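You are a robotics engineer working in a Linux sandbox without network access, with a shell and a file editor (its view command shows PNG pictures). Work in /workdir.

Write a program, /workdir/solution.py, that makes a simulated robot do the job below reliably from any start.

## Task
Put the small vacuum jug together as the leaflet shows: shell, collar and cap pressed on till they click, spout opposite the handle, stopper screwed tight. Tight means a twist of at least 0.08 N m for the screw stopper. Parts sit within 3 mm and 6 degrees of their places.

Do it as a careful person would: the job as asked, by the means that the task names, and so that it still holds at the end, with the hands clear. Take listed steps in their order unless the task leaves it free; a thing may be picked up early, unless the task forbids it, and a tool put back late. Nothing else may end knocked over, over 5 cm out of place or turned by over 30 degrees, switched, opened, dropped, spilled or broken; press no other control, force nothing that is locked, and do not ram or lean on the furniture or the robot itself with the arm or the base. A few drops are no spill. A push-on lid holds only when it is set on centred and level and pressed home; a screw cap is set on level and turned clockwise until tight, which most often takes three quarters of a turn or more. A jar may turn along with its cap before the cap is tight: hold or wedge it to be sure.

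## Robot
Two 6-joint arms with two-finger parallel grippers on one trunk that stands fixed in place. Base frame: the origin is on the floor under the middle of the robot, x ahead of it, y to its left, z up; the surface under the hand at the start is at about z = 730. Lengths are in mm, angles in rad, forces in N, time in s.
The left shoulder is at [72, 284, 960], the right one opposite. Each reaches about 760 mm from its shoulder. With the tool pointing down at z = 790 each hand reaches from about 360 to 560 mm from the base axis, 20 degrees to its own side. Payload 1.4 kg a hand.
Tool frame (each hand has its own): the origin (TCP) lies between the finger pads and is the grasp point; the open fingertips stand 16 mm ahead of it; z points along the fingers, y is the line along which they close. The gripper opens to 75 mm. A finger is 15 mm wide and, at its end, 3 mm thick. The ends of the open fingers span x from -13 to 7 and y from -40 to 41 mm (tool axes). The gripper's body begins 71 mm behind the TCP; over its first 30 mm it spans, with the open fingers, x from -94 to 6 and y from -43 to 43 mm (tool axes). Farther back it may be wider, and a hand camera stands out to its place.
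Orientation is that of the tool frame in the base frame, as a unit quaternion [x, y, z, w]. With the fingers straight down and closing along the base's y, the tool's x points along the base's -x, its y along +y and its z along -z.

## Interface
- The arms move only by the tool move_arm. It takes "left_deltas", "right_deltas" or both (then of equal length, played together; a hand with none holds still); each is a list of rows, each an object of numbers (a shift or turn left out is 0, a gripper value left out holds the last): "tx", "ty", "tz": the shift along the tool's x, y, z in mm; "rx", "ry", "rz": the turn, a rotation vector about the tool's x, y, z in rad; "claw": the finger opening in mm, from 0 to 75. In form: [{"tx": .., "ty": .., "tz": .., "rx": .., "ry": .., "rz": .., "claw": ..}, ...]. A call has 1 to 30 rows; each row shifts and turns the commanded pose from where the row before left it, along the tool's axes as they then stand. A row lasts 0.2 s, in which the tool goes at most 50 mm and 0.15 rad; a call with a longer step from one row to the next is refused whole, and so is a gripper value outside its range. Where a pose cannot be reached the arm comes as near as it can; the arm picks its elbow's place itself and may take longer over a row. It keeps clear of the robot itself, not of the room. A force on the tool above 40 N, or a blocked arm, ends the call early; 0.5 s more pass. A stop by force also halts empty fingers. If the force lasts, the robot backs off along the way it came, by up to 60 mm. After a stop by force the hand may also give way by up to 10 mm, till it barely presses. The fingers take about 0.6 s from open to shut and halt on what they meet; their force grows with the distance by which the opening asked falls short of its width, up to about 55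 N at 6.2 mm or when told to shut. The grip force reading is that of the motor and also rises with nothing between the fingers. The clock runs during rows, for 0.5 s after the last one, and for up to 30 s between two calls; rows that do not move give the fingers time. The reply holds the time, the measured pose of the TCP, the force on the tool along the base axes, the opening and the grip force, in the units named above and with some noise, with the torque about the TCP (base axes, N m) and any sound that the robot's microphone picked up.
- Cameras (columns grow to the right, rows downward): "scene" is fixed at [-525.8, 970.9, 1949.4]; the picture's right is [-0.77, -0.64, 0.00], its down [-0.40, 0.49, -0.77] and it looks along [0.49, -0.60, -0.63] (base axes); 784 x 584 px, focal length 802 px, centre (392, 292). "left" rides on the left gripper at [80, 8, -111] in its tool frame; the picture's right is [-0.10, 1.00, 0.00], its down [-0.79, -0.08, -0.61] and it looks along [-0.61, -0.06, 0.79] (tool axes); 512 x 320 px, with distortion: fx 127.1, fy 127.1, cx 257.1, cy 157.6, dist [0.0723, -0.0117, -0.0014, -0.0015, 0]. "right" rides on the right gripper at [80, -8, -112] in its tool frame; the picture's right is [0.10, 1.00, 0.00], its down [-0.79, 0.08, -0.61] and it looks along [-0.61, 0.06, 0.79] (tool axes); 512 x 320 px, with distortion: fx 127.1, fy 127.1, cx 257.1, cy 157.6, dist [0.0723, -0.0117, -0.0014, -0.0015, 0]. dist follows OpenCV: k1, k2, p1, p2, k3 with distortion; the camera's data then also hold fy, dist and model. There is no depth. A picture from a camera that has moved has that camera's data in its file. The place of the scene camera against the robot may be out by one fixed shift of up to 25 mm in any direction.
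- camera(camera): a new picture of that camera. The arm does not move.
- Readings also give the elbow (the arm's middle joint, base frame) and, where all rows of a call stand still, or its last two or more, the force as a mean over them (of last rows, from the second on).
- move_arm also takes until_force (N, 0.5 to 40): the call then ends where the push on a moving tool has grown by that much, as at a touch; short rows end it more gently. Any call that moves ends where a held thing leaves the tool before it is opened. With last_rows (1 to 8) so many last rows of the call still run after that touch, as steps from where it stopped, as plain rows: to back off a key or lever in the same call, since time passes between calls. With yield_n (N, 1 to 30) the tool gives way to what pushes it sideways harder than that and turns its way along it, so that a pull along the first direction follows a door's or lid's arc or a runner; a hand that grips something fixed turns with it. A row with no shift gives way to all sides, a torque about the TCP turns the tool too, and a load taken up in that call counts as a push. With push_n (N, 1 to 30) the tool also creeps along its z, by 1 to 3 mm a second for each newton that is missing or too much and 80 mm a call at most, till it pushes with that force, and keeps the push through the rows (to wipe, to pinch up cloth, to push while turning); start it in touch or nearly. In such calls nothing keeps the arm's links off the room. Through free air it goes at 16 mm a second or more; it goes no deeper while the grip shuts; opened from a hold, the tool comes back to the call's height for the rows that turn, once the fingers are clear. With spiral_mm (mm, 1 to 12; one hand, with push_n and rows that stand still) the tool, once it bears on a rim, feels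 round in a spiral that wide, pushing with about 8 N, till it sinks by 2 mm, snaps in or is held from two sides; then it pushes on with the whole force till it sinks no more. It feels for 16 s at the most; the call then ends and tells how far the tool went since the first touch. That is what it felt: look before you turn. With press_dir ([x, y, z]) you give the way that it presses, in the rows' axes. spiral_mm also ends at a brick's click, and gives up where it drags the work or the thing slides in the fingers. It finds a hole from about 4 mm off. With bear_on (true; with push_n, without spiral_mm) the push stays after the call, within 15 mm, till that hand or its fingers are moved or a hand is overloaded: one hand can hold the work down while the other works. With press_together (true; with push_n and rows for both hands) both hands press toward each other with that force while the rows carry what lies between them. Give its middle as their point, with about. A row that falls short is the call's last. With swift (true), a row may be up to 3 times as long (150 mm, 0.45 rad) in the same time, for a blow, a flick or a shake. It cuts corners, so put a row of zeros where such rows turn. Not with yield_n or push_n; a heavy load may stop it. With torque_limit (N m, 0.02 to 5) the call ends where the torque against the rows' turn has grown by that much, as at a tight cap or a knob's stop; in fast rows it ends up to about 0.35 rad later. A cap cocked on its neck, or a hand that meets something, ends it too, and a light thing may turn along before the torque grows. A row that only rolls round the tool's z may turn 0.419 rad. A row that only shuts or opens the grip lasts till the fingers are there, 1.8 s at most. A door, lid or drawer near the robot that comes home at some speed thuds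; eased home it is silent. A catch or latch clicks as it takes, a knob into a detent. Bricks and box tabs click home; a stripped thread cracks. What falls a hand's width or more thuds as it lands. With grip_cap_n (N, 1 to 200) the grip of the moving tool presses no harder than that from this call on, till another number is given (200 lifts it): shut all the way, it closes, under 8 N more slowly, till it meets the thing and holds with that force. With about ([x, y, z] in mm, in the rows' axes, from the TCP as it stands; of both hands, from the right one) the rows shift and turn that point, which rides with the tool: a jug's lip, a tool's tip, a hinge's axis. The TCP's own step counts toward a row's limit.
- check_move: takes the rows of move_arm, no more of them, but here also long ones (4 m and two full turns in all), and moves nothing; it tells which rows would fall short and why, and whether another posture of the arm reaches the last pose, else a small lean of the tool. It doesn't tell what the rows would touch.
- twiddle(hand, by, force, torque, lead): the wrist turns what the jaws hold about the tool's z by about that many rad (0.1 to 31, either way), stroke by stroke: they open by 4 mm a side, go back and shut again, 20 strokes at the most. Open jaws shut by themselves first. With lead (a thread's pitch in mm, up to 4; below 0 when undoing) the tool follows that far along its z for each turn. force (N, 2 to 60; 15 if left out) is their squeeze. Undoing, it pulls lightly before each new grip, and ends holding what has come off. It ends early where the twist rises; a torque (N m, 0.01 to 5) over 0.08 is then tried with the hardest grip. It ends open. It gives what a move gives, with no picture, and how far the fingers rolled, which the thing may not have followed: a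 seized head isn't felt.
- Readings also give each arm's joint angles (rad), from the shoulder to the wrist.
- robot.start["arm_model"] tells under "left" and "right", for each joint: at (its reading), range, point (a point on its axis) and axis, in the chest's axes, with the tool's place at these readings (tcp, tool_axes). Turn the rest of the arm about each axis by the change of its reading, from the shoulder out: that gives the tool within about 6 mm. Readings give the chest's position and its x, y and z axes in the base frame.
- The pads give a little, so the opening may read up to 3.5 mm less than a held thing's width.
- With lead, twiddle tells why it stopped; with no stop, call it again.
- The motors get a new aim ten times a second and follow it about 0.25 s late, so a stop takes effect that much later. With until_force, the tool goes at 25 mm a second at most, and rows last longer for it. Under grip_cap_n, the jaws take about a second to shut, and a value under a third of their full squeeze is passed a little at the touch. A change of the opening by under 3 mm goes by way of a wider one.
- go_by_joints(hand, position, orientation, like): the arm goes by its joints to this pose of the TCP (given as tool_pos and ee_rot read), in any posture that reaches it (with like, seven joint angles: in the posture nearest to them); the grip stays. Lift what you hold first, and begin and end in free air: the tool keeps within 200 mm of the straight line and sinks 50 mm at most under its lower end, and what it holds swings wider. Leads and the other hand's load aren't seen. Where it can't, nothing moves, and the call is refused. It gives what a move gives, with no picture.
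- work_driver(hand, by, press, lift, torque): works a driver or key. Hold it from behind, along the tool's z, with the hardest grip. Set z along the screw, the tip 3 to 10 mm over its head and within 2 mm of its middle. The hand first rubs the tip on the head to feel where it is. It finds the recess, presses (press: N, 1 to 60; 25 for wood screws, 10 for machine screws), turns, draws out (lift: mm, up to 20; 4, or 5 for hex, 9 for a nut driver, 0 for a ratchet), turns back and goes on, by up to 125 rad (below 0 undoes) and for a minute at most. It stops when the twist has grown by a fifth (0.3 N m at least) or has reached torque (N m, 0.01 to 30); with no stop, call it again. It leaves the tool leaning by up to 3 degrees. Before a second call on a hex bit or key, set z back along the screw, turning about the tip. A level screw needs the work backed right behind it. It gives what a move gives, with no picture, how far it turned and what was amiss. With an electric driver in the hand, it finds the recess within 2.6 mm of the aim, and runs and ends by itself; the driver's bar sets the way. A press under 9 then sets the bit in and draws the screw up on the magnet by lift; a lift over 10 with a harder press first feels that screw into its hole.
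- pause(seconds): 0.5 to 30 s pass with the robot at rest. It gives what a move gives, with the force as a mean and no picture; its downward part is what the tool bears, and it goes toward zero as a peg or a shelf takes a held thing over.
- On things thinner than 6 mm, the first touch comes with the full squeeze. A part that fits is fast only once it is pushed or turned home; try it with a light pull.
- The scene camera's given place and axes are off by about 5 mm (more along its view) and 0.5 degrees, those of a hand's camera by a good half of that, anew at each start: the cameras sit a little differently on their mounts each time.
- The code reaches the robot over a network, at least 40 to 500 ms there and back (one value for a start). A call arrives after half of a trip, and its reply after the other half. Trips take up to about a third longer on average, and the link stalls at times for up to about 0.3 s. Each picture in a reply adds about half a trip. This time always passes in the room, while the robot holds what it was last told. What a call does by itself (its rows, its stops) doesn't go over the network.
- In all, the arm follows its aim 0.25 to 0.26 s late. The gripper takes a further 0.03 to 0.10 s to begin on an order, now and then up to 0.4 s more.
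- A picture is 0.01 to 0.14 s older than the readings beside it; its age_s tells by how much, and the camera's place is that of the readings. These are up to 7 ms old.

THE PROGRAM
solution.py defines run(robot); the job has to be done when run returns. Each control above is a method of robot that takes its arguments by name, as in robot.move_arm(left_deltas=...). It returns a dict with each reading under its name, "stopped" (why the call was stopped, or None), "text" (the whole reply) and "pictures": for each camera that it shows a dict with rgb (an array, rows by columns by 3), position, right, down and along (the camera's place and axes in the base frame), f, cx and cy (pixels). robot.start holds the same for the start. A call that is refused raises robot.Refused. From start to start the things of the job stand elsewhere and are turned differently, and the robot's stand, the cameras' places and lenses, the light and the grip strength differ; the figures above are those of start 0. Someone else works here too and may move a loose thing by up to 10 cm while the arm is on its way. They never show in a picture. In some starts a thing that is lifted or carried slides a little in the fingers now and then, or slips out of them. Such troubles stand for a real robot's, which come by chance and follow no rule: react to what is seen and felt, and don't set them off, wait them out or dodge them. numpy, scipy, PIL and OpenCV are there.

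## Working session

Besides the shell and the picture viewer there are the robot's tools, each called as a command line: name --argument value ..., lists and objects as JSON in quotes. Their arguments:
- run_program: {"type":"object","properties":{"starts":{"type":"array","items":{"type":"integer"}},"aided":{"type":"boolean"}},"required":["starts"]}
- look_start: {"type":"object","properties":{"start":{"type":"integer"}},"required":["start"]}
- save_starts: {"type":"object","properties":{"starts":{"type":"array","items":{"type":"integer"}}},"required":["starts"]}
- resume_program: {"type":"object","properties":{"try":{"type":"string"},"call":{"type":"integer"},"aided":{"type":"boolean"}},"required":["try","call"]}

Start 0 reads:
time: 0.0
left_tool_pos: [269.2, -17.7, 949.1]
left_ee_rot: [0.008, 1.0, -0.004, -0.002]
left_ft_force: [-0.6, 0.1, 0.5]
left_ft_torque: [0.0, 0.0, -0.04]
left_finger_gap: 75.0
left_grip_force: 0.2
left_joint angles: [0.895, 0.529, 0.0, 1.276, 1.332, 1.562, 0.88]
left_elbow: [155.9, 179.9, 1188.0]
right_tool_pos: [286.9, -315.7, 1025.5]
right_ee_rot: [-0.008, 1.0, 0.004, 0.002]
right_ft_force: [-0.3, -0.2, -0.3]
right_ft_torque: [0.0, 0.01, 0.01]
right_finger_gap: 75.0
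right_grip_force: 0.0
right_joint angles: [-0.059, 0.007, 0.0, 1.637, 1.494, 1.562, -0.077]
right_elbow: [81.9, -301.1, 1223.9]
chest position: [-0.1, -0.2, 960.1]
chest axes: [[1.0, -0.0004, 0.0], [0.0004, 1.0, 0.0], [0.0, 0.0, 1.0]]
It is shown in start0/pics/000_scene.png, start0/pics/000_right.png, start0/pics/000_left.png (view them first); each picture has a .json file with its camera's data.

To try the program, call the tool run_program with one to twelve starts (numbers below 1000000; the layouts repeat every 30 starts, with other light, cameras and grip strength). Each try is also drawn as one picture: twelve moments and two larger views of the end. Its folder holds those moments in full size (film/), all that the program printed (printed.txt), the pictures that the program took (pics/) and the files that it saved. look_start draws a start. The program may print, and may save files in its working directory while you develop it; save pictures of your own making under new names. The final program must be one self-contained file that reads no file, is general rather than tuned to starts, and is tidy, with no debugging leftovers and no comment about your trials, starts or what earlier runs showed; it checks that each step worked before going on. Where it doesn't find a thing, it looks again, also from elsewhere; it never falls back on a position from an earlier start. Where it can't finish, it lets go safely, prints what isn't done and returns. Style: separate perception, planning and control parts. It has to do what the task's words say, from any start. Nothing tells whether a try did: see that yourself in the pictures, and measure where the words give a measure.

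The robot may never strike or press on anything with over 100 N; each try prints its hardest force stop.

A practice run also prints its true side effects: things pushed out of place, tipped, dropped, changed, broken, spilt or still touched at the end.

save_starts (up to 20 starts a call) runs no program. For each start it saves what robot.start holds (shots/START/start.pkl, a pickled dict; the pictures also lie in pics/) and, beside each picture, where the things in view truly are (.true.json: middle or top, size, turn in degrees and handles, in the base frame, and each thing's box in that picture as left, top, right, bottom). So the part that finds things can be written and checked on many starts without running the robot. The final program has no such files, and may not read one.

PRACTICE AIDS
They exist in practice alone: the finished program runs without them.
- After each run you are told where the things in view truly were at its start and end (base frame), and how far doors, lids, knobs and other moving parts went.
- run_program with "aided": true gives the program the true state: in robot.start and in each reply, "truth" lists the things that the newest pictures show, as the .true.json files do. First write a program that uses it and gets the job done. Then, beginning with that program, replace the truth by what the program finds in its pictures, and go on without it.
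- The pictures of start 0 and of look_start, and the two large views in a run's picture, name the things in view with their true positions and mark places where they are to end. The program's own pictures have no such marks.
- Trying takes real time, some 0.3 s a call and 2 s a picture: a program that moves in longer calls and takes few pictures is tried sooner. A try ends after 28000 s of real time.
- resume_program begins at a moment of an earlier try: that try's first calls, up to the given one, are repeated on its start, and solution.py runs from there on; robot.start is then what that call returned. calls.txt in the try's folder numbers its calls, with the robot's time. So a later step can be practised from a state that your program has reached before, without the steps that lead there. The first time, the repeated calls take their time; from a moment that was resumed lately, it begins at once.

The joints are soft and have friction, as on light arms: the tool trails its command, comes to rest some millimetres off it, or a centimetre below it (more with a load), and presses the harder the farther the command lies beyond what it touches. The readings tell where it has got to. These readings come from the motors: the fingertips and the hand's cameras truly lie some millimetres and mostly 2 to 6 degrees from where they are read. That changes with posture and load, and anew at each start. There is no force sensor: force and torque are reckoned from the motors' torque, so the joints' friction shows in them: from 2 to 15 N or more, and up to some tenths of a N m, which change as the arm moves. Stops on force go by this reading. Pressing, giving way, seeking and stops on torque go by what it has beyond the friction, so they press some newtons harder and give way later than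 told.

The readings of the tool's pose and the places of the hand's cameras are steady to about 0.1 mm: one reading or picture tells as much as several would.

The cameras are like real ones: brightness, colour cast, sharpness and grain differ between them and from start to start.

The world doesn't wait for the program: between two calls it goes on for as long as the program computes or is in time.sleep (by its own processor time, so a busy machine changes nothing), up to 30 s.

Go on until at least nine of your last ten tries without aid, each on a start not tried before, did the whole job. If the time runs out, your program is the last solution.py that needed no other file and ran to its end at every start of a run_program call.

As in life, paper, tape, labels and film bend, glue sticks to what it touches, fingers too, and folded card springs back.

```bash
cd /workdir; ls -laR . | head -50; nproc; free -g; python3 -V
```

```text
.:
total 16
drwxr-xr-x  4 agent agent 4096 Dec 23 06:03 .
drwxr-xr-x 22 root  root  4096 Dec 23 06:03 ..
drwxr-xr-x  2 agent agent 4096 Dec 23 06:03 pics
drwxr-xr-x  3 agent agent 4096 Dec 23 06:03 start0

./pics:
total 8
drwxr-xr-x 2 agent agent 4096 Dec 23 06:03 .
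drwxr-xr-x 4 agent agent 4096 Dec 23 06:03 ..

./start0:
total 12
drwxr-xr-x 3 agent agent 4096 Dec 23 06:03 .
drwxr-xr-x 4 agent agent 4096 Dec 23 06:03 ..
drwxr-xr-x 2 agent agent 4096 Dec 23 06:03 pics

./start0/pics:
total 1124
drwxr-xr-x 2 agent agent   4096 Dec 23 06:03 .
drwxr-xr-x 3 agent agent   4096 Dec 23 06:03 ..
-rw-r--r-- 1 agent agent    277 Jan  1  1970 000_left.json
-rw-r--r-- 1 agent agent 228458 Jan  1  1970 000_left.png
-rw-r--r-- 1 agent agent    276 Jan  1  1970 000_right.json
-rw-r--r-- 1 agent agent 223802 Jan  1  1970 000_right.png
-rw-r--r-- 1 agent agent    198 Jan  1  1970 000_scene.json
-rw-r--r-- 1 agent agent 671879 Jan  1  1970 000_scene.png
2
               total        used        free      shared  buff/cache   available
Mem:               3           0           3           0           0           3
Swap:              0           0           0
Python 3.13.15
```

View /workdir/start0/pics/000_scene.png

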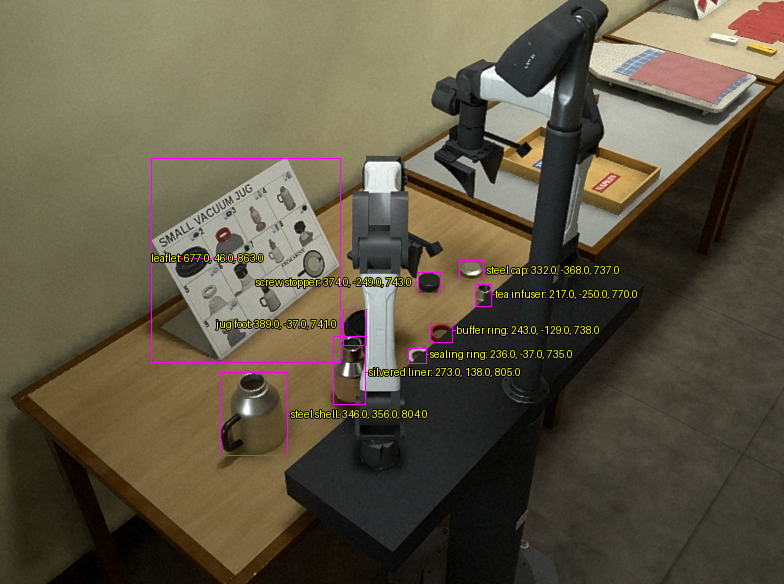

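View /workdir/start0/pics/000_left.png

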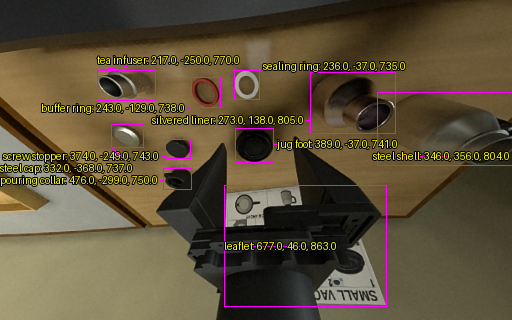

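View /workdir/start0/pics/000_right.png

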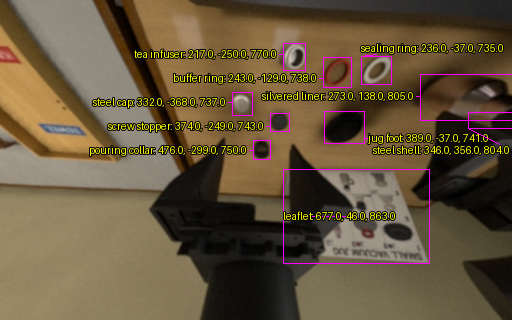

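save_starts --starts '[0,1,2,3,4,5,6,7,8,9,10,11,12,13,14,15,16,17,18,19]'

```text
shots/0: start.pkl, pics/000_scene.true.json, pics/000_right.true.json, pics/000_left.true.json
shots/1: start.pkl, pics/000_scene.true.json, pics/000_right.true.json, pics/000_left.true.json
shots/2: start.pkl, pics/000_scene.true.json, pics/000_right.true.json, pics/000_left.true.json
shots/3: start.pkl, pics/000_scene.true.json, pics/000_right.true.json, pics/000_left.true.json
shots/4: start.pkl, pics/000_scene.true.json, pics/000_right.true.json, pics/000_left.true.json
shots/5: start.pkl, pics/000_scene.true.json, pics/000_right.true.json, pics/000_left.true.json
shots/6: start.pkl, pics/000_scene.true.json, pics/000_right.true.json, pics/000_left.true.json
shots/7: start.pkl, pics/000_scene.true.json, pics/000_right.true.json, pics/000_left.true.json
shots/8: start.pkl, pics/000_scene.true.json, pics/000_right.true.json, pics/000_left.true.json
shots/9: start.pkl, pics/000_scene.true.json, pics/000_right.true.json, pics/000_left.true.json
shots/10: start.pkl, pics/000_scene.true.json, pics/000_right.true.json, pics/000_left.true.json
shots/11: start.pkl, pics/000_scene.true.json, pics/000_right.true.json, pics/000_left.true.json
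shots/12: start.pkl, pics/000_scene.true.json, pics/000_right.true.json, pics/000_left.true.json
shots/13: start.pkl, pics/000_scene.true.json, pics/000_right.true.json, pics/000_left.true.json
shots/14: start.pkl, pics/000_scene.true.json, pics/000_right.true.json, pics/000_left.true.json
shots/15: start.pkl, pics/000_scene.true.json, pics/000_right.true.json, pics/000_left.true.json
shots/16: start.pkl, pics/000_scene.true.json, pics/000_right.true.json, pics/000_left.true.json
shots/17: start.pkl, pics/000_scene.true.json, pics/000_right.true.json, pics/000_left.true.json
shots/18: start.pkl, pics/000_scene.true.json, pics/000_right.true.json, pics/000_left.true.json
shots/19: start.pkl, pics/000_scene.true.json, pics/000_right.true.json, pics/000_left.true.json
```

```bash
cd /workdir; cat start0/pics/*.json; pip list 2>/dev/null
```

```text
{"position": [189.7, -7.4, 1060.3], "right": [0.1138, 0.9935, -0.0111], "down": [0.7883, -0.0835, 0.6096], "along": [0.6046, -0.0781, -0.7926], "f": 127.1, "cx": 257.1, "cy": 157.6, "fy": 127.1, "dist": [0.0723, -0.0117, -0.0014, -0.0015, 0], "model": "radial", "age_s": 0.024}{"position": [206.8, -325.8, 1137.1], "right": [-0.1133, 0.9935, 0.006], "down": [0.7837, 0.0856, 0.6152], "along": [0.6108, 0.0744, -0.7883], "f": 127.1, "cx": 257.1, "cy": 157.6, "fy": 127.1, "dist": [0.0723, -0.0117, -0.0014, -0.0015, 0], "model": "radial", "age_s": 0.036}{"position": [-525.8, 970.9, 1949.4], "right": [-0.7707, -0.6372, 0.0], "down": [-0.4034, 0.4879, -0.7741], "along": [0.4932, -0.5966, -0.6331], "f": 802.3, "cx": 392.0, "cy": 292.0, "age_s": 0.098}
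```

save_starts --starts '[20,21,22,23,24,25,26,27,28,29]'

```text
shots/20: start.pkl, pics/000_scene.true.json, pics/000_right.true.json, pics/000_left.true.json
shots/21: start.pkl, pics/000_scene.true.json, pics/000_right.true.json, pics/000_left.true.json
shots/22: start.pkl, pics/000_scene.true.json, pics/000_right.true.json, pics/000_left.true.json
shots/23: start.pkl, pics/000_scene.true.json, pics/000_right.true.json, pics/000_left.true.json
shots/24: start.pkl, pics/000_scene.true.json, pics/000_right.true.json, pics/000_left.true.json
shots/25: start.pkl, pics/000_scene.true.json, pics/000_right.true.json, pics/000_left.true.json
shots/26: start.pkl, pics/000_scene.true.json, pics/000_right.true.json, pics/000_left.true.json
shots/27: start.pkl, pics/000_scene.true.json, pics/000_right.true.json, pics/000_left.true.json
shots/28: start.pkl, pics/000_scene.true.json, pics/000_right.true.json, pics/000_left.true.json
shots/29: start.pkl, pics/000_scene.true.json, pics/000_right.true.json, pics/000_left.true.json
```

```bash
cd /workdir; ls -R shots/0; cat shots/0/pics/000_left.true.json; echo; python3 -c "
import pickle
s=pickle.load(open('shots/0/start.pkl','rb'))
for k,v in s.items():
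    if k=='pictures':
        for c,p in v.items(): print(c,{a:(b if a!='rgb' else b.shape) for a,b in p.items()})
    else: print(k,':',v)
"; python3 -c "
import numpy, scipy, cv2, PIL; print(numpy.__version__, scipy.__version__, cv2.__version__, PIL.__version__)
import importlib
for m in ['matplotlib','sklearn','torch','skimage','numba','mujoco']:
    try: importlib.import_module(m); print(m,'ok')
    except Exception as e: print(m,'no')
"; which gcc g++ cc clang
```

```text
shots/0:
pics
start.pkl

shots/0/pics:
000_left.json
000_left.png
000_left.true.json
000_right.json
000_right.png
000_right.true.json
000_scene.json
000_scene.png
000_scene.true.json
{"time_s": 0.0, "things": [{"name": "jug foot", "centre": [389.0, -37.0, 741.0], "size": [108.0, 108.0, 23.0], "yaw": 40.0, "tilt": 0, "foot_top_z": [730.0, 753.0], "box": [235, 128, 273, 162]}, {"name": "buffer ring", "centre": [243.0, -129.0, 738.0], "size": [54.0, 54.0, 16.0], "yaw": 104.0, "tilt": 0, "foot_top_z": [730.0, 746.0], "box": [191, 77, 220, 107]}, {"name": "silvered liner", "centre": [273.0, 138.0, 805.0], "size": [80.0, 80.0, 150.0], "yaw": -15.0, "tilt": 0, "foot_top_z": [730.0, 880.0], "box": [310, 72, 395, 133]}, {"name": "sealing ring", "centre": [236.0, -37.0, 735.0], "size": [51.0, 51.0, 10.0], "yaw": -136.0, "tilt": 0, "foot_top_z": [730.0, 740.0], "box": [234, 70, 259, 99]}, {"name": "tea infuser", "centre": [217.0, -250.0, 770.0], "size": [41.0, 41.0, 80.0], "yaw": -115.0, "tilt": 0, "foot_top_z": [730.0, 810.0], "box": [97, 70, 155, 100]}, {"name": "steel shell", "centre": [346.0, 356.0, 804.0], "size": [151.0, 107.0, 148.0], "yaw": -85.0, "tilt": 0, "foot_top_z": [730.0, 878.0], "box": [377, 92, 518, 165]}, {"name": "pouring collar", "centre": [476.0, -299.0, 750.0], "size": [76.0, 59.0, 41.0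], "yaw": -160.0, "tilt": 0, "foot_top_z": [730.0, 771.0], "box": [163, 168, 191, 189]}, {"name": "screw stopper", "centre": [374.0, -249.0, 743.0], "size": [54.0, 54.0, 27.0], "yaw": 11.0, "tilt": 0, "foot_top_z": [730.0, 757.0], "box": [165, 139, 190, 158]}, {"name": "steel cap", "centre": [332.0, -368.0, 737.0], "size": [60.0, 60.0, 15.0], "yaw": 87.0, "tilt": 0, "foot_top_z": [730.0, 745.0], "box": [111, 124, 143, 147]}, {"name": "leaflet", "centre": [677.0, 46.0, 863.0], "size": [420.0, 193.0, 265.0], "yaw": -86.0, "tilt": 0, "foot_top_z": [730.0, 995.0], "box": [224, 185, 386, 306]}]}
stopped : None
text : time: 0.0
left_tool_pos: [269.2, -17.7, 949.1]
left_ee_rot: [0.008, 1.0, -0.004, -0.002]
left_ft_force: [-0.6, 0.1, 0.5]
left_ft_torque: [0.0, 0.0, -0.04]
left_finger_gap: 75.0
left_grip_force: 0.2
left_joint angles: [0.895, 0.529, 0.0, 1.276, 1.332, 1.562, 0.88]
left_elbow: [155.9, 179.9, 1188.0]
right_tool_pos: [286.9, -315.7, 1025.5]
right_ee_rot: [-0.008, 1.0, 0.004, 0.002]
right_ft_force: [-0.3, -0.2, -0.3]
right_ft_torque: [0.0, 0.01, 0.01]
right_finger_gap: 75.0
right_grip_force: 0.0
right_joint angles: [-0.059, 0.007, 0.0, 1.637, 1.494, 1.562, -0.077]
right_elbow: [81.9, -301.1, 1223.9]
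chest position: [-0.1, -0.2, 960.1]
chest axes: [[1.0, -0.0004, 0.0], [0.0004, 1.0, 0.0], [0.0, 0.0, 1.0]]
time : 0.0
left_tool_pos : [269.2, -17.7, 949.1]
left_ee_rot : [0.008, 1.0, -0.004, -0.002]
left_ft_force : [-0.6, 0.1, 0.5]
left_ft_torque : [0.0, 0.0, -0.04]
left_finger_gap : 75.0
left_grip_force : 0.2
left_joint angles : [0.895, 0.529, 0.0, 1.276, 1.332, 1.562, 0.88]
left_elbow : [155.9, 179.9, 1188.0]
right_tool_pos : [286.9, -315.7, 1025.5]
right_ee_rot : [-0.008, 1.0, 0.004, 0.002]
right_ft_force : [-0.3, -0.2, -0.3]
right_ft_torque : [0.0, 0.01, 0.01]
right_finger_gap : 75.0
right_grip_force : 0.0
right_joint angles : [-0.059, 0.007, 0.0, 1.637, 1.494, 1.562, -0.077]
right_elbow : [81.9, -301.1, 1223.9]
chest position : [-0.1, -0.2, 960.1]
chest axes : [[1.0, -0.0004, 0.0], [0.0004, 1.0, 0.0], [0.0, 0.0, 1.0]]
scene {'position': array([-525.8,  970.9, 1949.4]), 'right': array([-0.7707, -0.6372,  0.    ]), 'down': array([-0.4034,  0.4879, -0.7741]), 'along': array([ 0.4932, -0.5966, -0.6331]), 'f': 802.3, 'cx': 392.0, 'cy': 292.0, 'age_s': 0.098, 'rgb': (584, 784, 3)}
right {'position': array([ 206.8, -325.8, 1137.1]), 'right': array([-0.1133,  0.9935,  0.006 ]), 'down': array([0.7837, 0.0856, 0.6152]), 'along': array([ 0.6108,  0.0744, -0.7883]), 'f': 127.1, 'cx': 257.1, 'cy': 157.6, 'fy': 127.1, 'dist': array([ 0.0723, -0.0117, -0.0014, -0.0015,  0.    ]), 'model': 'radial', 'age_s': 0.036, 'rgb': (320, 512, 3)}
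left {'position': array([ 189.7,   -7.4, 1060.3]), 'right': array([ 0.1138,  0.9935, -0.0111]), 'down': array([ 0.7883, -0.0835,  0.6096]), 'along': array([ 0.6046, -0.0781, -0.7926]), 'f': 127.1, 'cx': 257.1, 'cy': 157.6, 'fy': 127.1, 'dist': array([ 0.0723, -0.0117, -0.0014, -0.0015,  0.    ]), 'model': 'radial', 'age_s': 0.024, 'rgb': (320, 512, 3)}
arm_model : {'left': {'at': [0.89588, 0.52971, 0.0, 1.27531, 1.33186, 1.56277, 0.88], 'range': [[-2.58309, 3.01942], [-1.53589, 2.05949], [0.0, 0.0], [0.03491, 3.05433], [-1.53589, 1.53589], [0.03491, 3.10669], [-2.05949, 2.05949]], 'point': [[60.0, 300.0, -40.9], [72.5, 284.4, 0.0], [72.5, 284.4, 0.0], [155.8, 180.2, 227.8], [313.4, -16.7, 229.3], [338.4, -47.8, 155.5], [313.6, -17.3, 120.0]], 'axis': [[0.0, 0.0, -1.0], [0.7807, 0.6249, 0.0], [0.0, 0.0, 0.0], [0.7807, 0.6249, 0.0], [0.7807, 0.6249, 0.0], [0.6248, -0.7807, 0.0046], [0.0034, 0.0087, 1.0]], 'slides': [False, False, False, False, False, False, False], 'tcp': [269.1, -17.7, -10.8], 'tool_axes': [[-0.9999, 0.0159, 0.0033], [0.0158, 0.9998, -0.0087], [-0.0034, -0.0087, -1.0]]}, 'right': {'at': [-0.06004, 0.00681, 0.0, 1.63729, 1.49418, 1.56224, -0.07662], 'range': [[-2.58309, 3.01942], [-1.53589, 2.05949], [0.0, 0.0], [0.03491, 3.05433], [-1.53589, 1.53589], [0.03491, 3.10669], [-2.05949, 2.05949]], 'point': [[60.0, -300.0, -40.9], [80.0, -301.2, 0.0], [80.0, -301.2, 0.0], [81.8, -301.3, 264.0], [330.1, -316.2, 305.9], [369.7, -318.6, 232.0], [330.4, -316.0, 196.6]], 'axis': [[0.0, 0.0, 1.0], [0.06, 0.9982, 0.0], [0.0, 0.0, 0.0], [0.06, 0.9982, 0.0], [0.06, 0.9982, 0.0], [-0.9982, 0.06, -0.0033], [0.0038, 0.0083, -1.0]], 'slides': [False, False, False, False, False, False, False], 'tcp': [286.9, -315.6, 65.4], 'tool_axes': [[-0.9999, -0.0166, -0.004], [-0.0166,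 0.9998, 0.0083], [0.0038, 0.0083, -1.0]]}}
2.3.5 1.16.1 4.12.0 12.3.0
matplotlib no
sklearn no
torch no
skimage no
numba no
mujoco okwhich: no gcc in (/usr/local/sbin:/usr/local/bin:/usr/sbin:/usr/bin:/sbin:/bin)
which: no g++ in (/usr/local/sbin:/usr/local/bin:/usr/sbin:/usr/bin:/sbin:/bin)
which: no cc in (/usr/local/sbin:/usr/local/bin:/usr/sbin:/usr/bin:/sbin:/bin)
which: no clang in (/usr/local/sbin:/usr/local/bin:/usr/sbin:/usr/bin:/sbin:/bin)
```

```bash
cd /workdir; mkdir -p v; python3 -c "
from PIL import Image
im=Image.open('shots/0/pics/000_scene.png')
im.crop((140,140,520,470)).resize((1520,1320),Image.LANCZOS).save('v/a.png')
"
python3 -c "
import json,glob
for s in range(30):
    T={}
    for c in ['scene','left','right']:
        for t in json.load(open(f'shots/{s}/pics/000_{c}.true.json'))['things']: T.setdefault(t['name'],t)
    print(s, ' | '.join(f\"{n.split()[0][:4]}{n.split()[-1][:3]} {t['centre'][0]:.0f},{t['centre'][1]:.0f},{t['yaw']:.0f}\" for n,t in sorted(T.items())))
    print('    ', [(t['size'],t['foot_top_z'][0]) for n,t in sorted(T.items()) if n in ('steel shell','jug foot','silvered liner')])
"
```

```text
0 buffrin 243,-129,104 | jugfoo 389,-37,40 | leaflea 677,46,-86 | pourcol 476,-299,-160 | scresto 374,-249,11 | sealrin 236,-37,-136 | silvlin 273,138,-15 | steecap 332,-368,87 | steeshe 346,356,-85 | teainf 217,-250,-115
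     [([108.0, 108.0, 23.0], 730.0), ([80.0, 80.0, 150.0], 730.0), ([151.0, 107.0, 148.0], 730.0)]
1 buffrin 439,75,95 | jugfoo 325,44,-179 | leaflea 729,-54,-91 | pourcol 263,-251,-114 | scresto 458,-256,-45 | sealrin 293,189,-77 | silvlin 575,262,-176 | steecap 368,-105,-23 | steeshe 382,337,-124 | teainf 481,-154,110
     [([108.0, 108.0, 23.0], 730.0), ([80.0, 80.0, 150.0], 730.0), ([151.0, 107.0, 148.0], 730.0)]
2 buffrin 451,311,-72 | jugfoo 317,11,13 | pourcol 344,-142,125 | scresto 538,-311,-154 | sealrin 277,-294,98 | silvlin 405,164,-150 | steecap 368,-355,24 | steeshe 286,416,91 | teainf 543,-32,102
     [([108.0, 108.0, 23.0], 730.0), ([80.0, 80.0, 150.0], 730.0), ([151.0, 107.0, 148.0], 730.0)]
3 buffrin 304,213,-79 | jugfoo 440,105,59 | pourcol 291,5,-178 | scresto 406,-210,5 | sealrin 421,-81,125 | silvlin 513,251,-35 | steecap 539,-351,-178 | steeshe 303,406,157 | teainf 550,-41,144
     [([108.0, 108.0, 23.0], 730.0), ([80.0, 80.0, 150.0], 730.0), ([151.0, 107.0, 148.0], 730.0)]
4 buffrin 652,46,-172 | jugfoo 365,57,52 | pourcol 628,147,-75 | scresto 348,-193,-29 | sealrin 545,30,-19 | silvlin 519,148,85 | steecap 323,-86,-91 | steeshe 386,262,0 | teainf 550,-88,94
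     [([108.0, 108.0, 23.0], 730.0), ([80.0, 80.0, 150.0], 730.0), ([151.0, 107.0, 148.0], 730.0)]
5 buffrin 383,-175,-43 | jugfoo 398,201,-8 | pourcol 628,-246,138 | scresto 532,-103,146 | sealrin 605,74,-145 | silvlin 498,20,-26 | steecap 480,-348,-120 | steeshe 542,374,113 | teainf 481,-184,72
     [([108.0, 108.0, 23.0], 730.0), ([80.0, 80.0, 150.0], 730.0), ([151.0, 107.0, 148.0], 730.0)]
6 buffrin 635,248,-25 | jugfoo 609,-18,102 | pourcol 387,181,-158 | scresto 740,-96,158 | sealrin 367,-83,72 | silvlin 516,263,19 | steecap 460,-245,-5 | steeshe 482,413,175 | teainf 460,-336,-90
     [([108.0, 108.0, 23.0], 730.0), ([80.0, 80.0, 150.0], 730.0), ([151.0, 107.0, 148.0], 730.0)]
7 buffrin 246,-8,78 | jugfoo 362,-22,96 | pourcol 501,-45,-28 | scresto 247,-286,66 | sealrin 485,-329,-3 | silvlin 456,181,158 | steecap 560,-206,-158 | steeshe 340,468,-112 | teainf 353,-212,-140
     [([108.0, 108.0, 23.0], 730.0), ([80.0, 80.0, 150.0], 730.0), ([151.0, 107.0, 148.0], 730.0)]
8 buffrin 413,95,-67 | jugfoo 535,34,84 | pourcol 360,-79,-42 | scresto 444,-372,80 | sealrin 546,-188,124 | silvlin 492,265,-118 | steecap 388,-187,57 | steeshe 459,477,45 | teainf 488,-282,121
     [([108.0, 108.0, 23.0], 730.0), ([80.0, 80.0, 150.0], 730.0), ([151.0, 107.0, 148.0], 730.0)]
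9 buffrin 473,232,-157 | jugfoo 396,89,170 | pourcol 529,-137,131 | scresto 427,-88,-68 | sealrin 469,-278,-172 | silvlin 553,338,-29 | steecap 389,-367,113 | steeshe 286,386,33 | teainf 351,-282,-1
     [([108.0, 108.0, 23.0], 730.0), ([80.0, 80.0, 150.0], 730.0), ([151.0, 107.0, 148.0], 730.0)]
10 buffrin 355,345,-91 | jugfoo 495,120,109 | leaflea 754,10,-83 | pourcol 567,-79,-101 | scresto 330,46,-127 | sealrin 409,-67,139 | silvlin 471,354,9 | steecap 564,-229,70 | steeshe 602,345,101 | teainf 451,-307,-119
     [([108.0, 108.0, 23.0], 730.0), ([80.0, 80.0, 150.0], 730.0), ([151.0, 107.0, 148.0], 730.0)]
11 buffrin 294,302,71 | jugfoo 485,249,-69 | pourcol 341,-149,90 | scresto 535,127,-150 | sealrin 306,390,50 | silvlin 307,180,-168 | steecap 259,14,84 | steeshe 358,551,99 | teainf 477,-134,-78
     [([108.0, 108.0, 23.0], 730.0), ([80.0, 80.0, 150.0], 730.0), ([151.0, 107.0, 148.0], 730.0)]
12 buffrin 493,163,165 | jugfoo 247,241,89 | leaflea 681,128,-85 | pourcol 319,-118,72 | scresto 466,-34,-144 | sealrin 314,44,-86 | silvlin 495,285,176 | steecap 385,129,-98 | steeshe 363,402,-73 | teainf 295,-300,24
     [([108.0, 108.0, 23.0], 730.0), ([80.0, 80.0, 150.0], 730.0), ([151.0, 107.0, 148.0], 730.0)]
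13 buffrin 288,234,65 | jugfoo 449,148,-117 | pourcol 436,-63,-134 | scresto 488,-296,-139 | sealrin 608,-232,-179 | silvlin 594,307,-160 | steecap 354,-284,85 | steeshe 425,341,73 | teainf 317,128,3
     [([108.0, 108.0, 23.0], 730.0), ([80.0, 80.0, 150.0], 730.0), ([151.0, 107.0, 148.0], 730.0)]
14 buffrin 352,194,19 | jugfoo 477,4,86 | pourcol 536,-187,61 | scresto 427,-111,74 | sealrin 390,-290,-56 | silvlin 633,-7,74 | steecap 728,-327,91 | steeshe 550,169,-83 | teainf 464,-344,-179
     [([108.0, 108.0, 23.0], 730.0), ([80.0, 80.0, 150.0], 730.0), ([151.0, 107.0, 148.0], 730.0)]
15 buffrin 347,182,100 | jugfoo 450,54,164 | pourcol 358,-157,75 | scresto 395,-430,-17 | sealrin 632,-313,31 | silvlin 493,-194,-150 | steecap 363,-330,174 | steeshe 495,376,-26 | teainf 365,-243,163
     [([108.0, 108.0, 23.0], 730.0), ([80.0, 80.0, 150.0], 730.0), ([151.0, 107.0, 148.0], 730.0)]
16 buffrin 234,101,-158 | jugfoo 357,55,158 | leaflea 718,38,-91 | pourcol 423,-209,-28 | scresto 240,18,171 | sealrin 354,190,-30 | silvlin 565,338,-164 | steecap 548,-73,-5 | steeshe 363,407,170 | teainf 508,152,140
     [([108.0, 108.0, 23.0], 730.0), ([80.0, 80.0, 150.0], 730.0), ([151.0, 107.0, 148.0], 730.0)]
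17 buffrin 313,-68,69 | jugfoo 378,50,75 | leaflea 728,12,-88 | pourcol 350,-206,24 | scresto 536,66,-127 | sealrin 500,-139,-28 | silvlin 557,173,-64 | steecap 345,-339,-126 | steeshe 427,382,10 | teainf 464,-215,-99
     [([108.0, 108.0, 23.0], 730.0), ([80.0, 80.0, 150.0], 730.0), ([151.0, 107.0, 148.0], 730.0)]
18 buffrin 393,152,111 | jugfoo 521,191,145 | pourcol 332,6,97 | scresto 610,-328,45 | sealrin 651,-61,128 | silvlin 530,-3,-108 | steecap 463,-134,74 | steeshe 463,400,108 | teainf 506,-260,-38
     [([108.0, 108.0, 23.0], 730.0), ([80.0, 80.0, 150.0], 730.0), ([151.0, 107.0, 148.0], 730.0)]
19 buffrin 548,113,154 | jugfoo 442,251,103 | leaflea 744,155,-83 | pourcol 469,-5,172 | scresto 366,-2,82 | sealrin 359,-164,-82 | silvlin 308,159,-110 | steecap 463,-252,-139 | steeshe 583,470,-22 | teainf 625,-118,68
     [([108.0, 108.0, 23.0], 730.0), ([80.0, 80.0, 150.0], 730.0), ([151.0, 107.0, 148.0], 730.0)]
20 buffrin 527,93,-100 | jugfoo 364,128,83 | leaflea 771,191,-91 | pourcol 567,-39,-75 | scresto 400,-6,-83 | sealrin 338,-173,110 | silvlin 339,268,52 | steecap 581,-204,7 | steeshe 429,451,-28 | teainf 480,-92,-28
     [([108.0, 108.0, 23.0], 730.0), ([80.0, 80.0, 150.0], 730.0), ([151.0, 107.0, 148.0], 730.0)]
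21 buffrin 357,328,-50 | jugfoo 353,71,51 | leaflea 678,119,-86 | pourcol 502,39,-20 | scresto 331,-61,6 | sealrin 219,338,154 | silvlin 370,210,83 | steecap 396,-274,175 | steeshe 481,558,-135 | teainf 484,219,-125
     [([108.0, 108.0, 23.0], 730.0), ([80.0, 80.0, 150.0], 730.0), ([151.0, 107.0, 148.0], 730.0)]
22 buffrin 638,-24,-18 | jugfoo 656,-193,100 | pourcol 521,-73,-50 | scresto 391,-199,52 | sealrin 425,-1,103 | silvlin 528,65,133 | steecap 422,-301,-174 | steeshe 481,396,178 | teainf 530,-363,51
     [([108.0, 108.0, 23.0], 730.0), ([80.0, 80.0, 150.0], 730.0), ([151.0, 107.0, 148.0], 730.0)]
23 buffrin 380,239,98 | jugfoo 350,-53,-58 | pourcol 622,-18,158 | scresto 488,-67,-92 | sealrin 376,-219,-94 | silvlin 586,-140,172 | steecap 419,-333,114 | steeshe 586,124,-26 | teainf 272,-280,95
     [([108.0, 108.0, 23.0], 730.0), ([80.0, 80.0, 150.0], 730.0), ([151.0, 107.0, 148.0], 730.0)]
24 buffrin 498,194,45 | jugfoo 331,263,-96 | leaflea 729,123,-92 | pourcol 565,-107,-3 | scresto 397,-1,110 | sealrin 295,32,53 | silvlin 521,76,-150 | steecap 303,-197,58 | steeshe 445,467,85 | teainf 407,164,8
     [([108.0, 108.0, 23.0], 730.0), ([80.0, 80.0, 150.0], 730.0), ([151.0, 107.0, 148.0], 730.0)]
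25 buffrin 291,209,169 | jugfoo 397,23,-19 | leaflea 712,19,-89 | pourcol 280,-226,-54 | scresto 399,-108,64 | sealrin 264,-37,-10 | silvlin 401,181,-159 | steecap 490,-289,38 | steeshe 296,363,5 | teainf 485,-164,4
     [([108.0, 108.0, 23.0], 730.0), ([80.0, 80.0, 150.0], 730.0), ([151.0, 107.0, 148.0], 730.0)]
26 buffrin 376,340,-138 | jugfoo 509,288,-111 | pourcol 519,37,172 | scresto 412,-190,42 | sealrin 337,74,32 | silvlin 448,142,175 | steecap 411,-41,-77 | steeshe 395,545,-30 | teainf 668,-17,108
     [([108.0, 108.0, 23.0], 730.0), ([80.0, 80.0, 150.0], 730.0), ([151.0, 107.0, 148.0], 730.0)]
27 buffrin 335,171,-8 | jugfoo 325,32,15 | pourcol 485,31,-70 | scresto 470,147,59 | sealrin 335,-180,74 | silvlin 391,277,-17 | steecap 248,-330,24 | steeshe 321,440,123 | teainf 536,-153,15
     [([108.0, 108.0, 23.0], 730.0), ([80.0, 80.0, 150.0], 730.0), ([151.0, 107.0, 148.0], 730.0)]
28 buffrin 292,105,56 | jugfoo 338,-17,-6 | pourcol 328,-346,-99 | scresto 463,-169,-10 | sealrin 429,-370,-87 | silvlin 504,85,146 | steecap 614,-364,-138 | steeshe 543,244,-93 | teainf 548,-100,-84
     [([108.0, 108.0, 23.0], 730.0), ([80.0, 80.0, 150.0], 730.0), ([151.0, 107.0, 148.0], 730.0)]
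29 buffrin 603,241,45 | jugfoo 682,13,-104 | pourcol 511,-128,93 | scresto 434,-66,81 | sealrin 580,-274,-173 | silvlin 543,57,102 | steecap 548,-389,167 | steeshe 466,252,-114 | teainf 407,-220,-51
     [([108.0, 108.0, 23.0], 730.0), ([80.0, 80.0, 150.0], 730.0), ([151.0, 107.0, 148.0], 730.0)]
```

View /workdir/v/a.png

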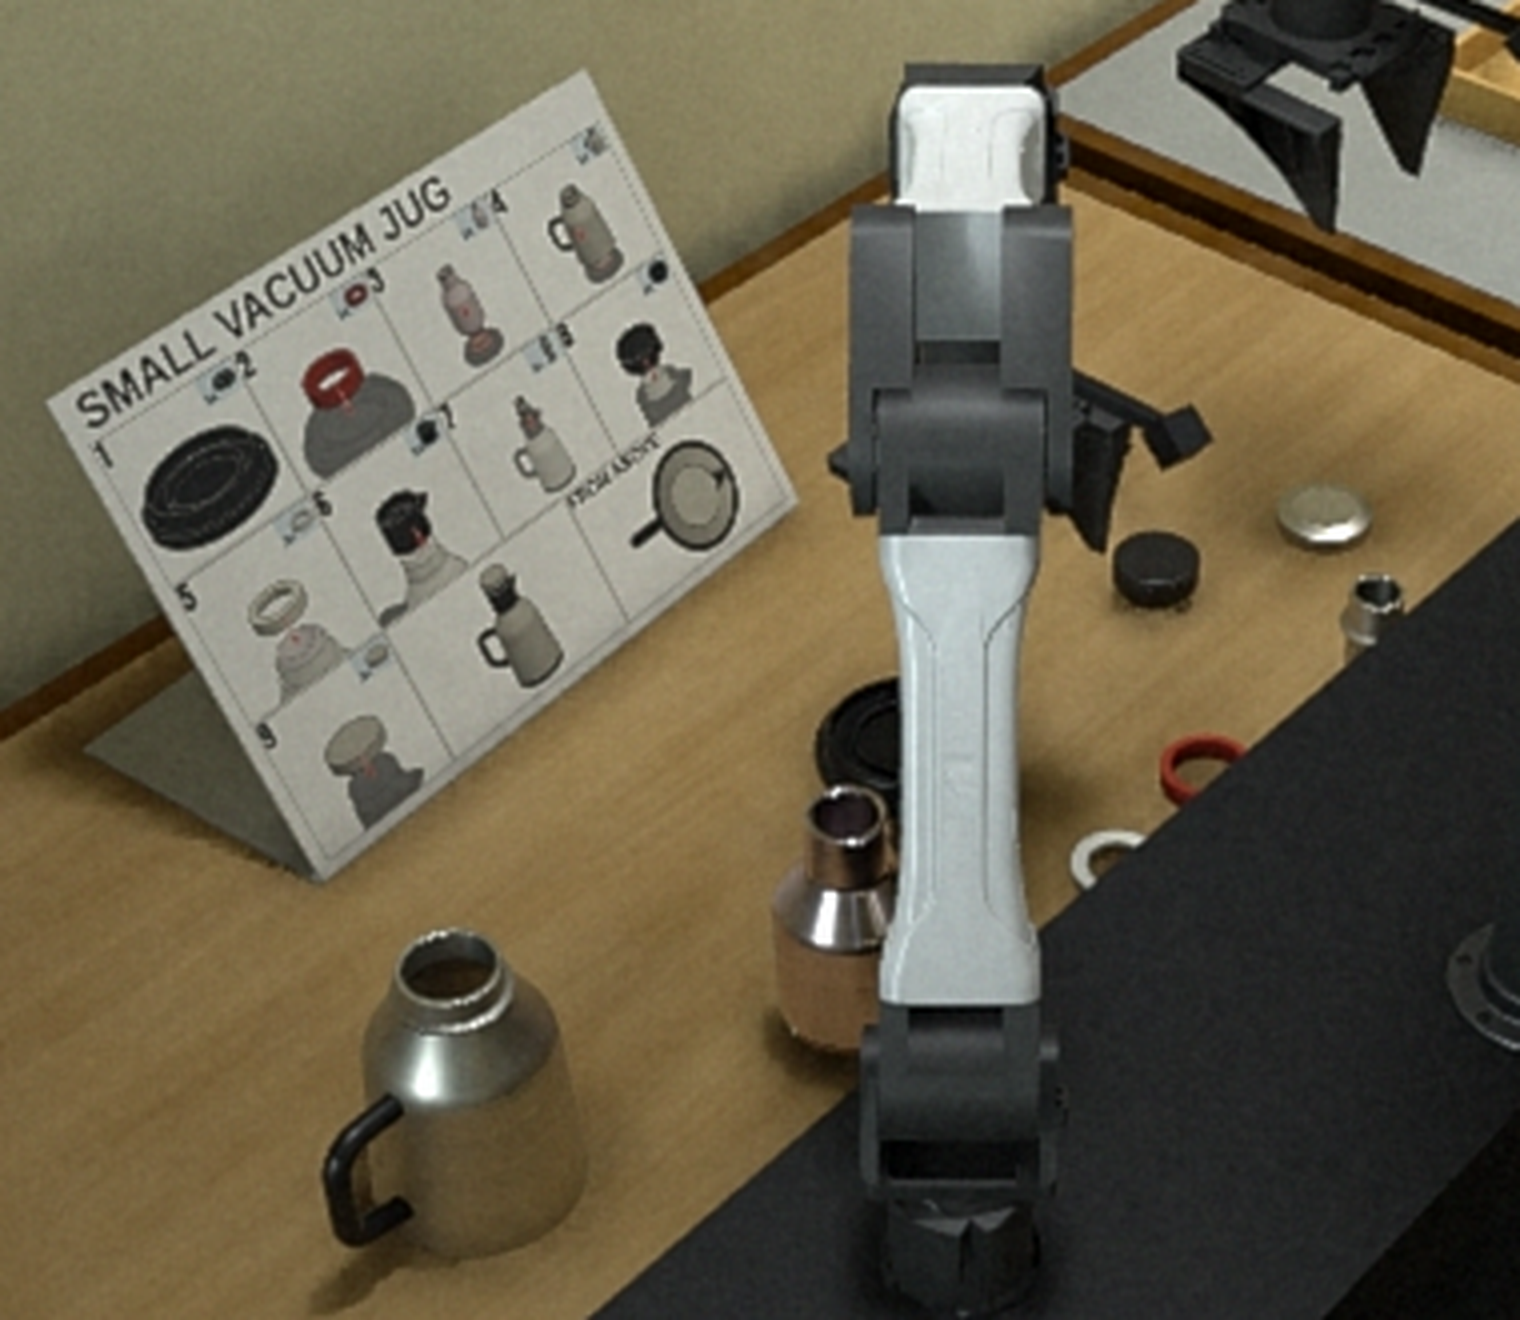

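```bash
cd /workdir; python3 -c "
from PIL import Image
for k in range(0,30,6):
    W=Image.new('RGB',(784*3,584*2))
    for i in range(6):
        W.paste(Image.open(f'shots/{k+i}/pics/000_scene.png'),(784*(i%3),584*(i//3)))
    W.resize((1960,973),Image.LANCZOS).save(f'v/sc{k}.png')
"

```

```text
(no output)
```

View /workdir/v/sc0.png

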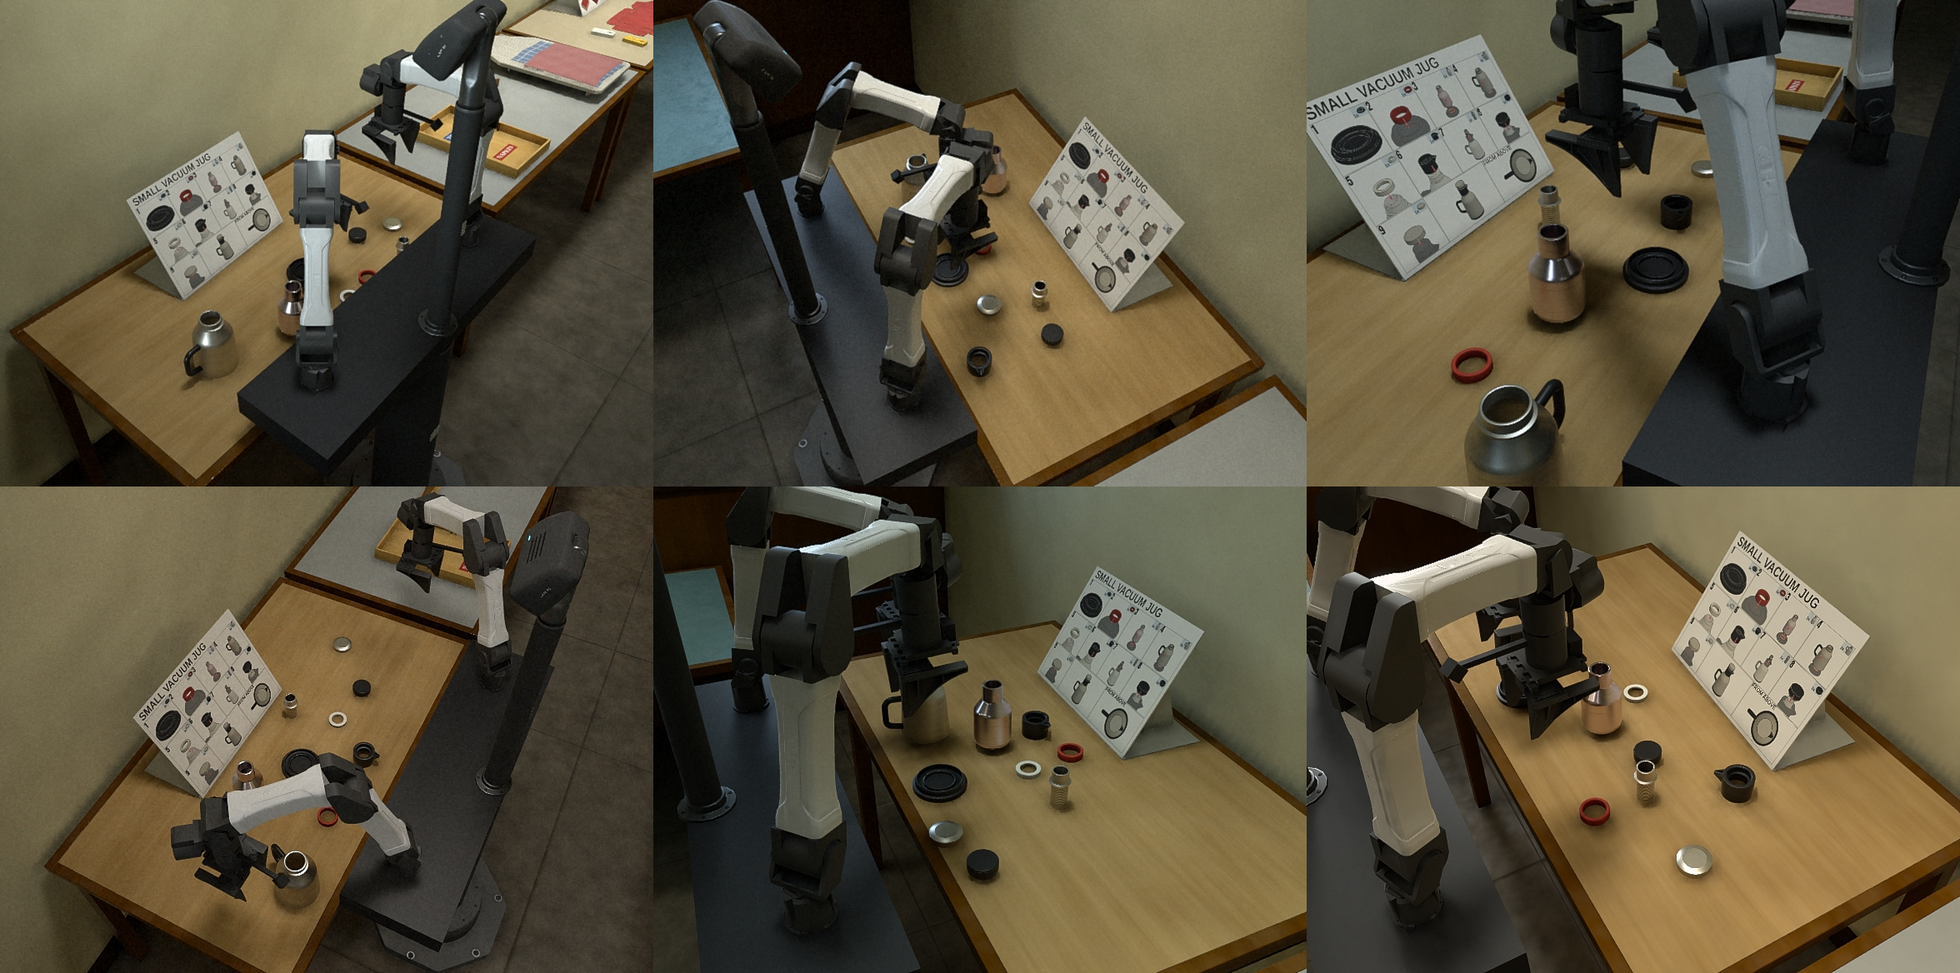

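View /workdir/v/sc6.png

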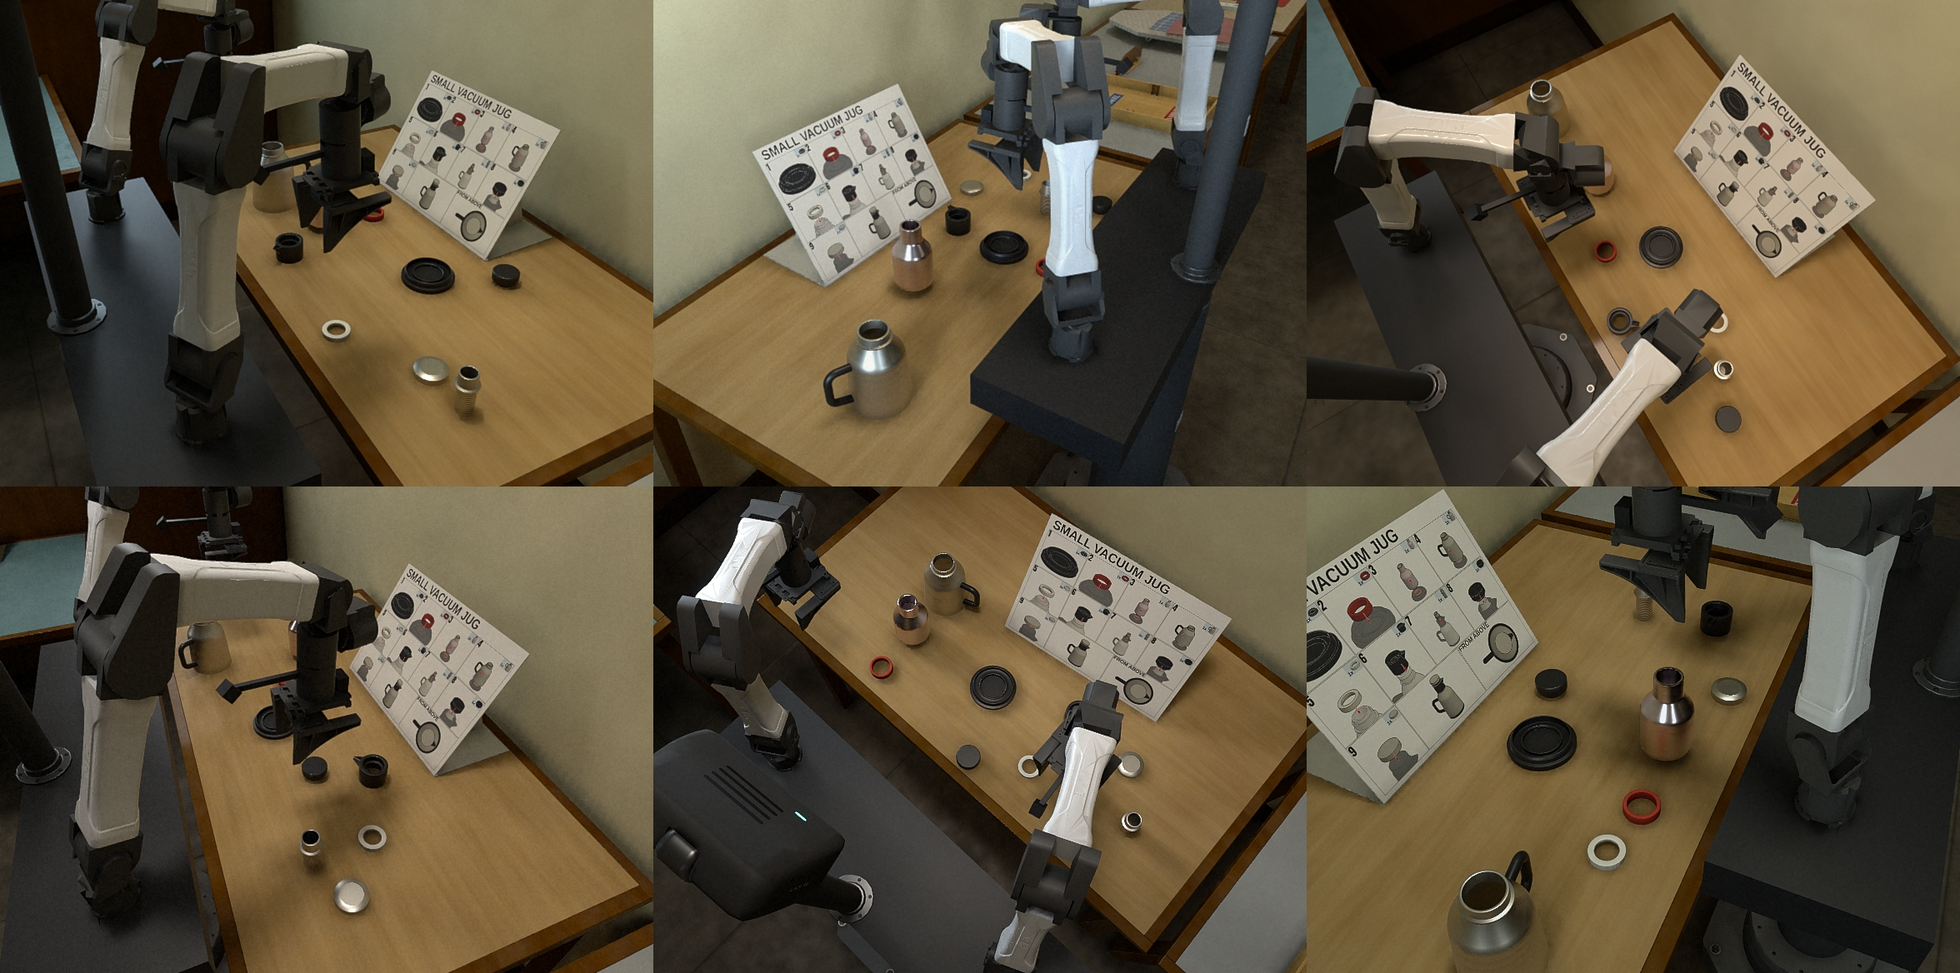

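look_start --start 4

```text
time: 0.0
left_tool_pos: [335.0, 205.5, 966.3]
left_ee_rot: [0.004, 1.0, 0.004, -0.009]
left_ft_force: [-0.2, 0.6, -0.7]
left_ft_torque: [0.02, -0.01, 0.01]
left_finger_gap: 75.0
left_grip_force: 0.0
left_joint angles: [0.291, 0.25, 0.0, 1.6, 1.311, 1.574, 0.284]
left_elbow: [142.1, 275.1, 1215.9]
right_tool_pos: [267.5, -76.2, 1022.8]
right_ee_rot: [-0.003, 1.0, 0.006, 0.016]
right_ft_force: [-0.5, 0.6, 0.4]
right_ft_torque: [0.01, 0.0, -0.02]
right_finger_gap: 75.0
right_grip_force: 0.0
right_joint angles: [0.733, 0.236, 0.0, 1.386, 1.489, 1.583, 0.728]
right_elbow: [120.3, -245.1, 1216.9]
chest position: [-0.2, -0.0, 960.1]
chest axes: [[1.0, -0.0004, 0.0], [0.0004, 1.0, 0.0], [0.0, 0.0, 1.0]]
pictures: runs/003_start4/pics/000_scene.png, runs/003_start4/pics/000_right.png, runs/003_start4/pics/000_left.png
```

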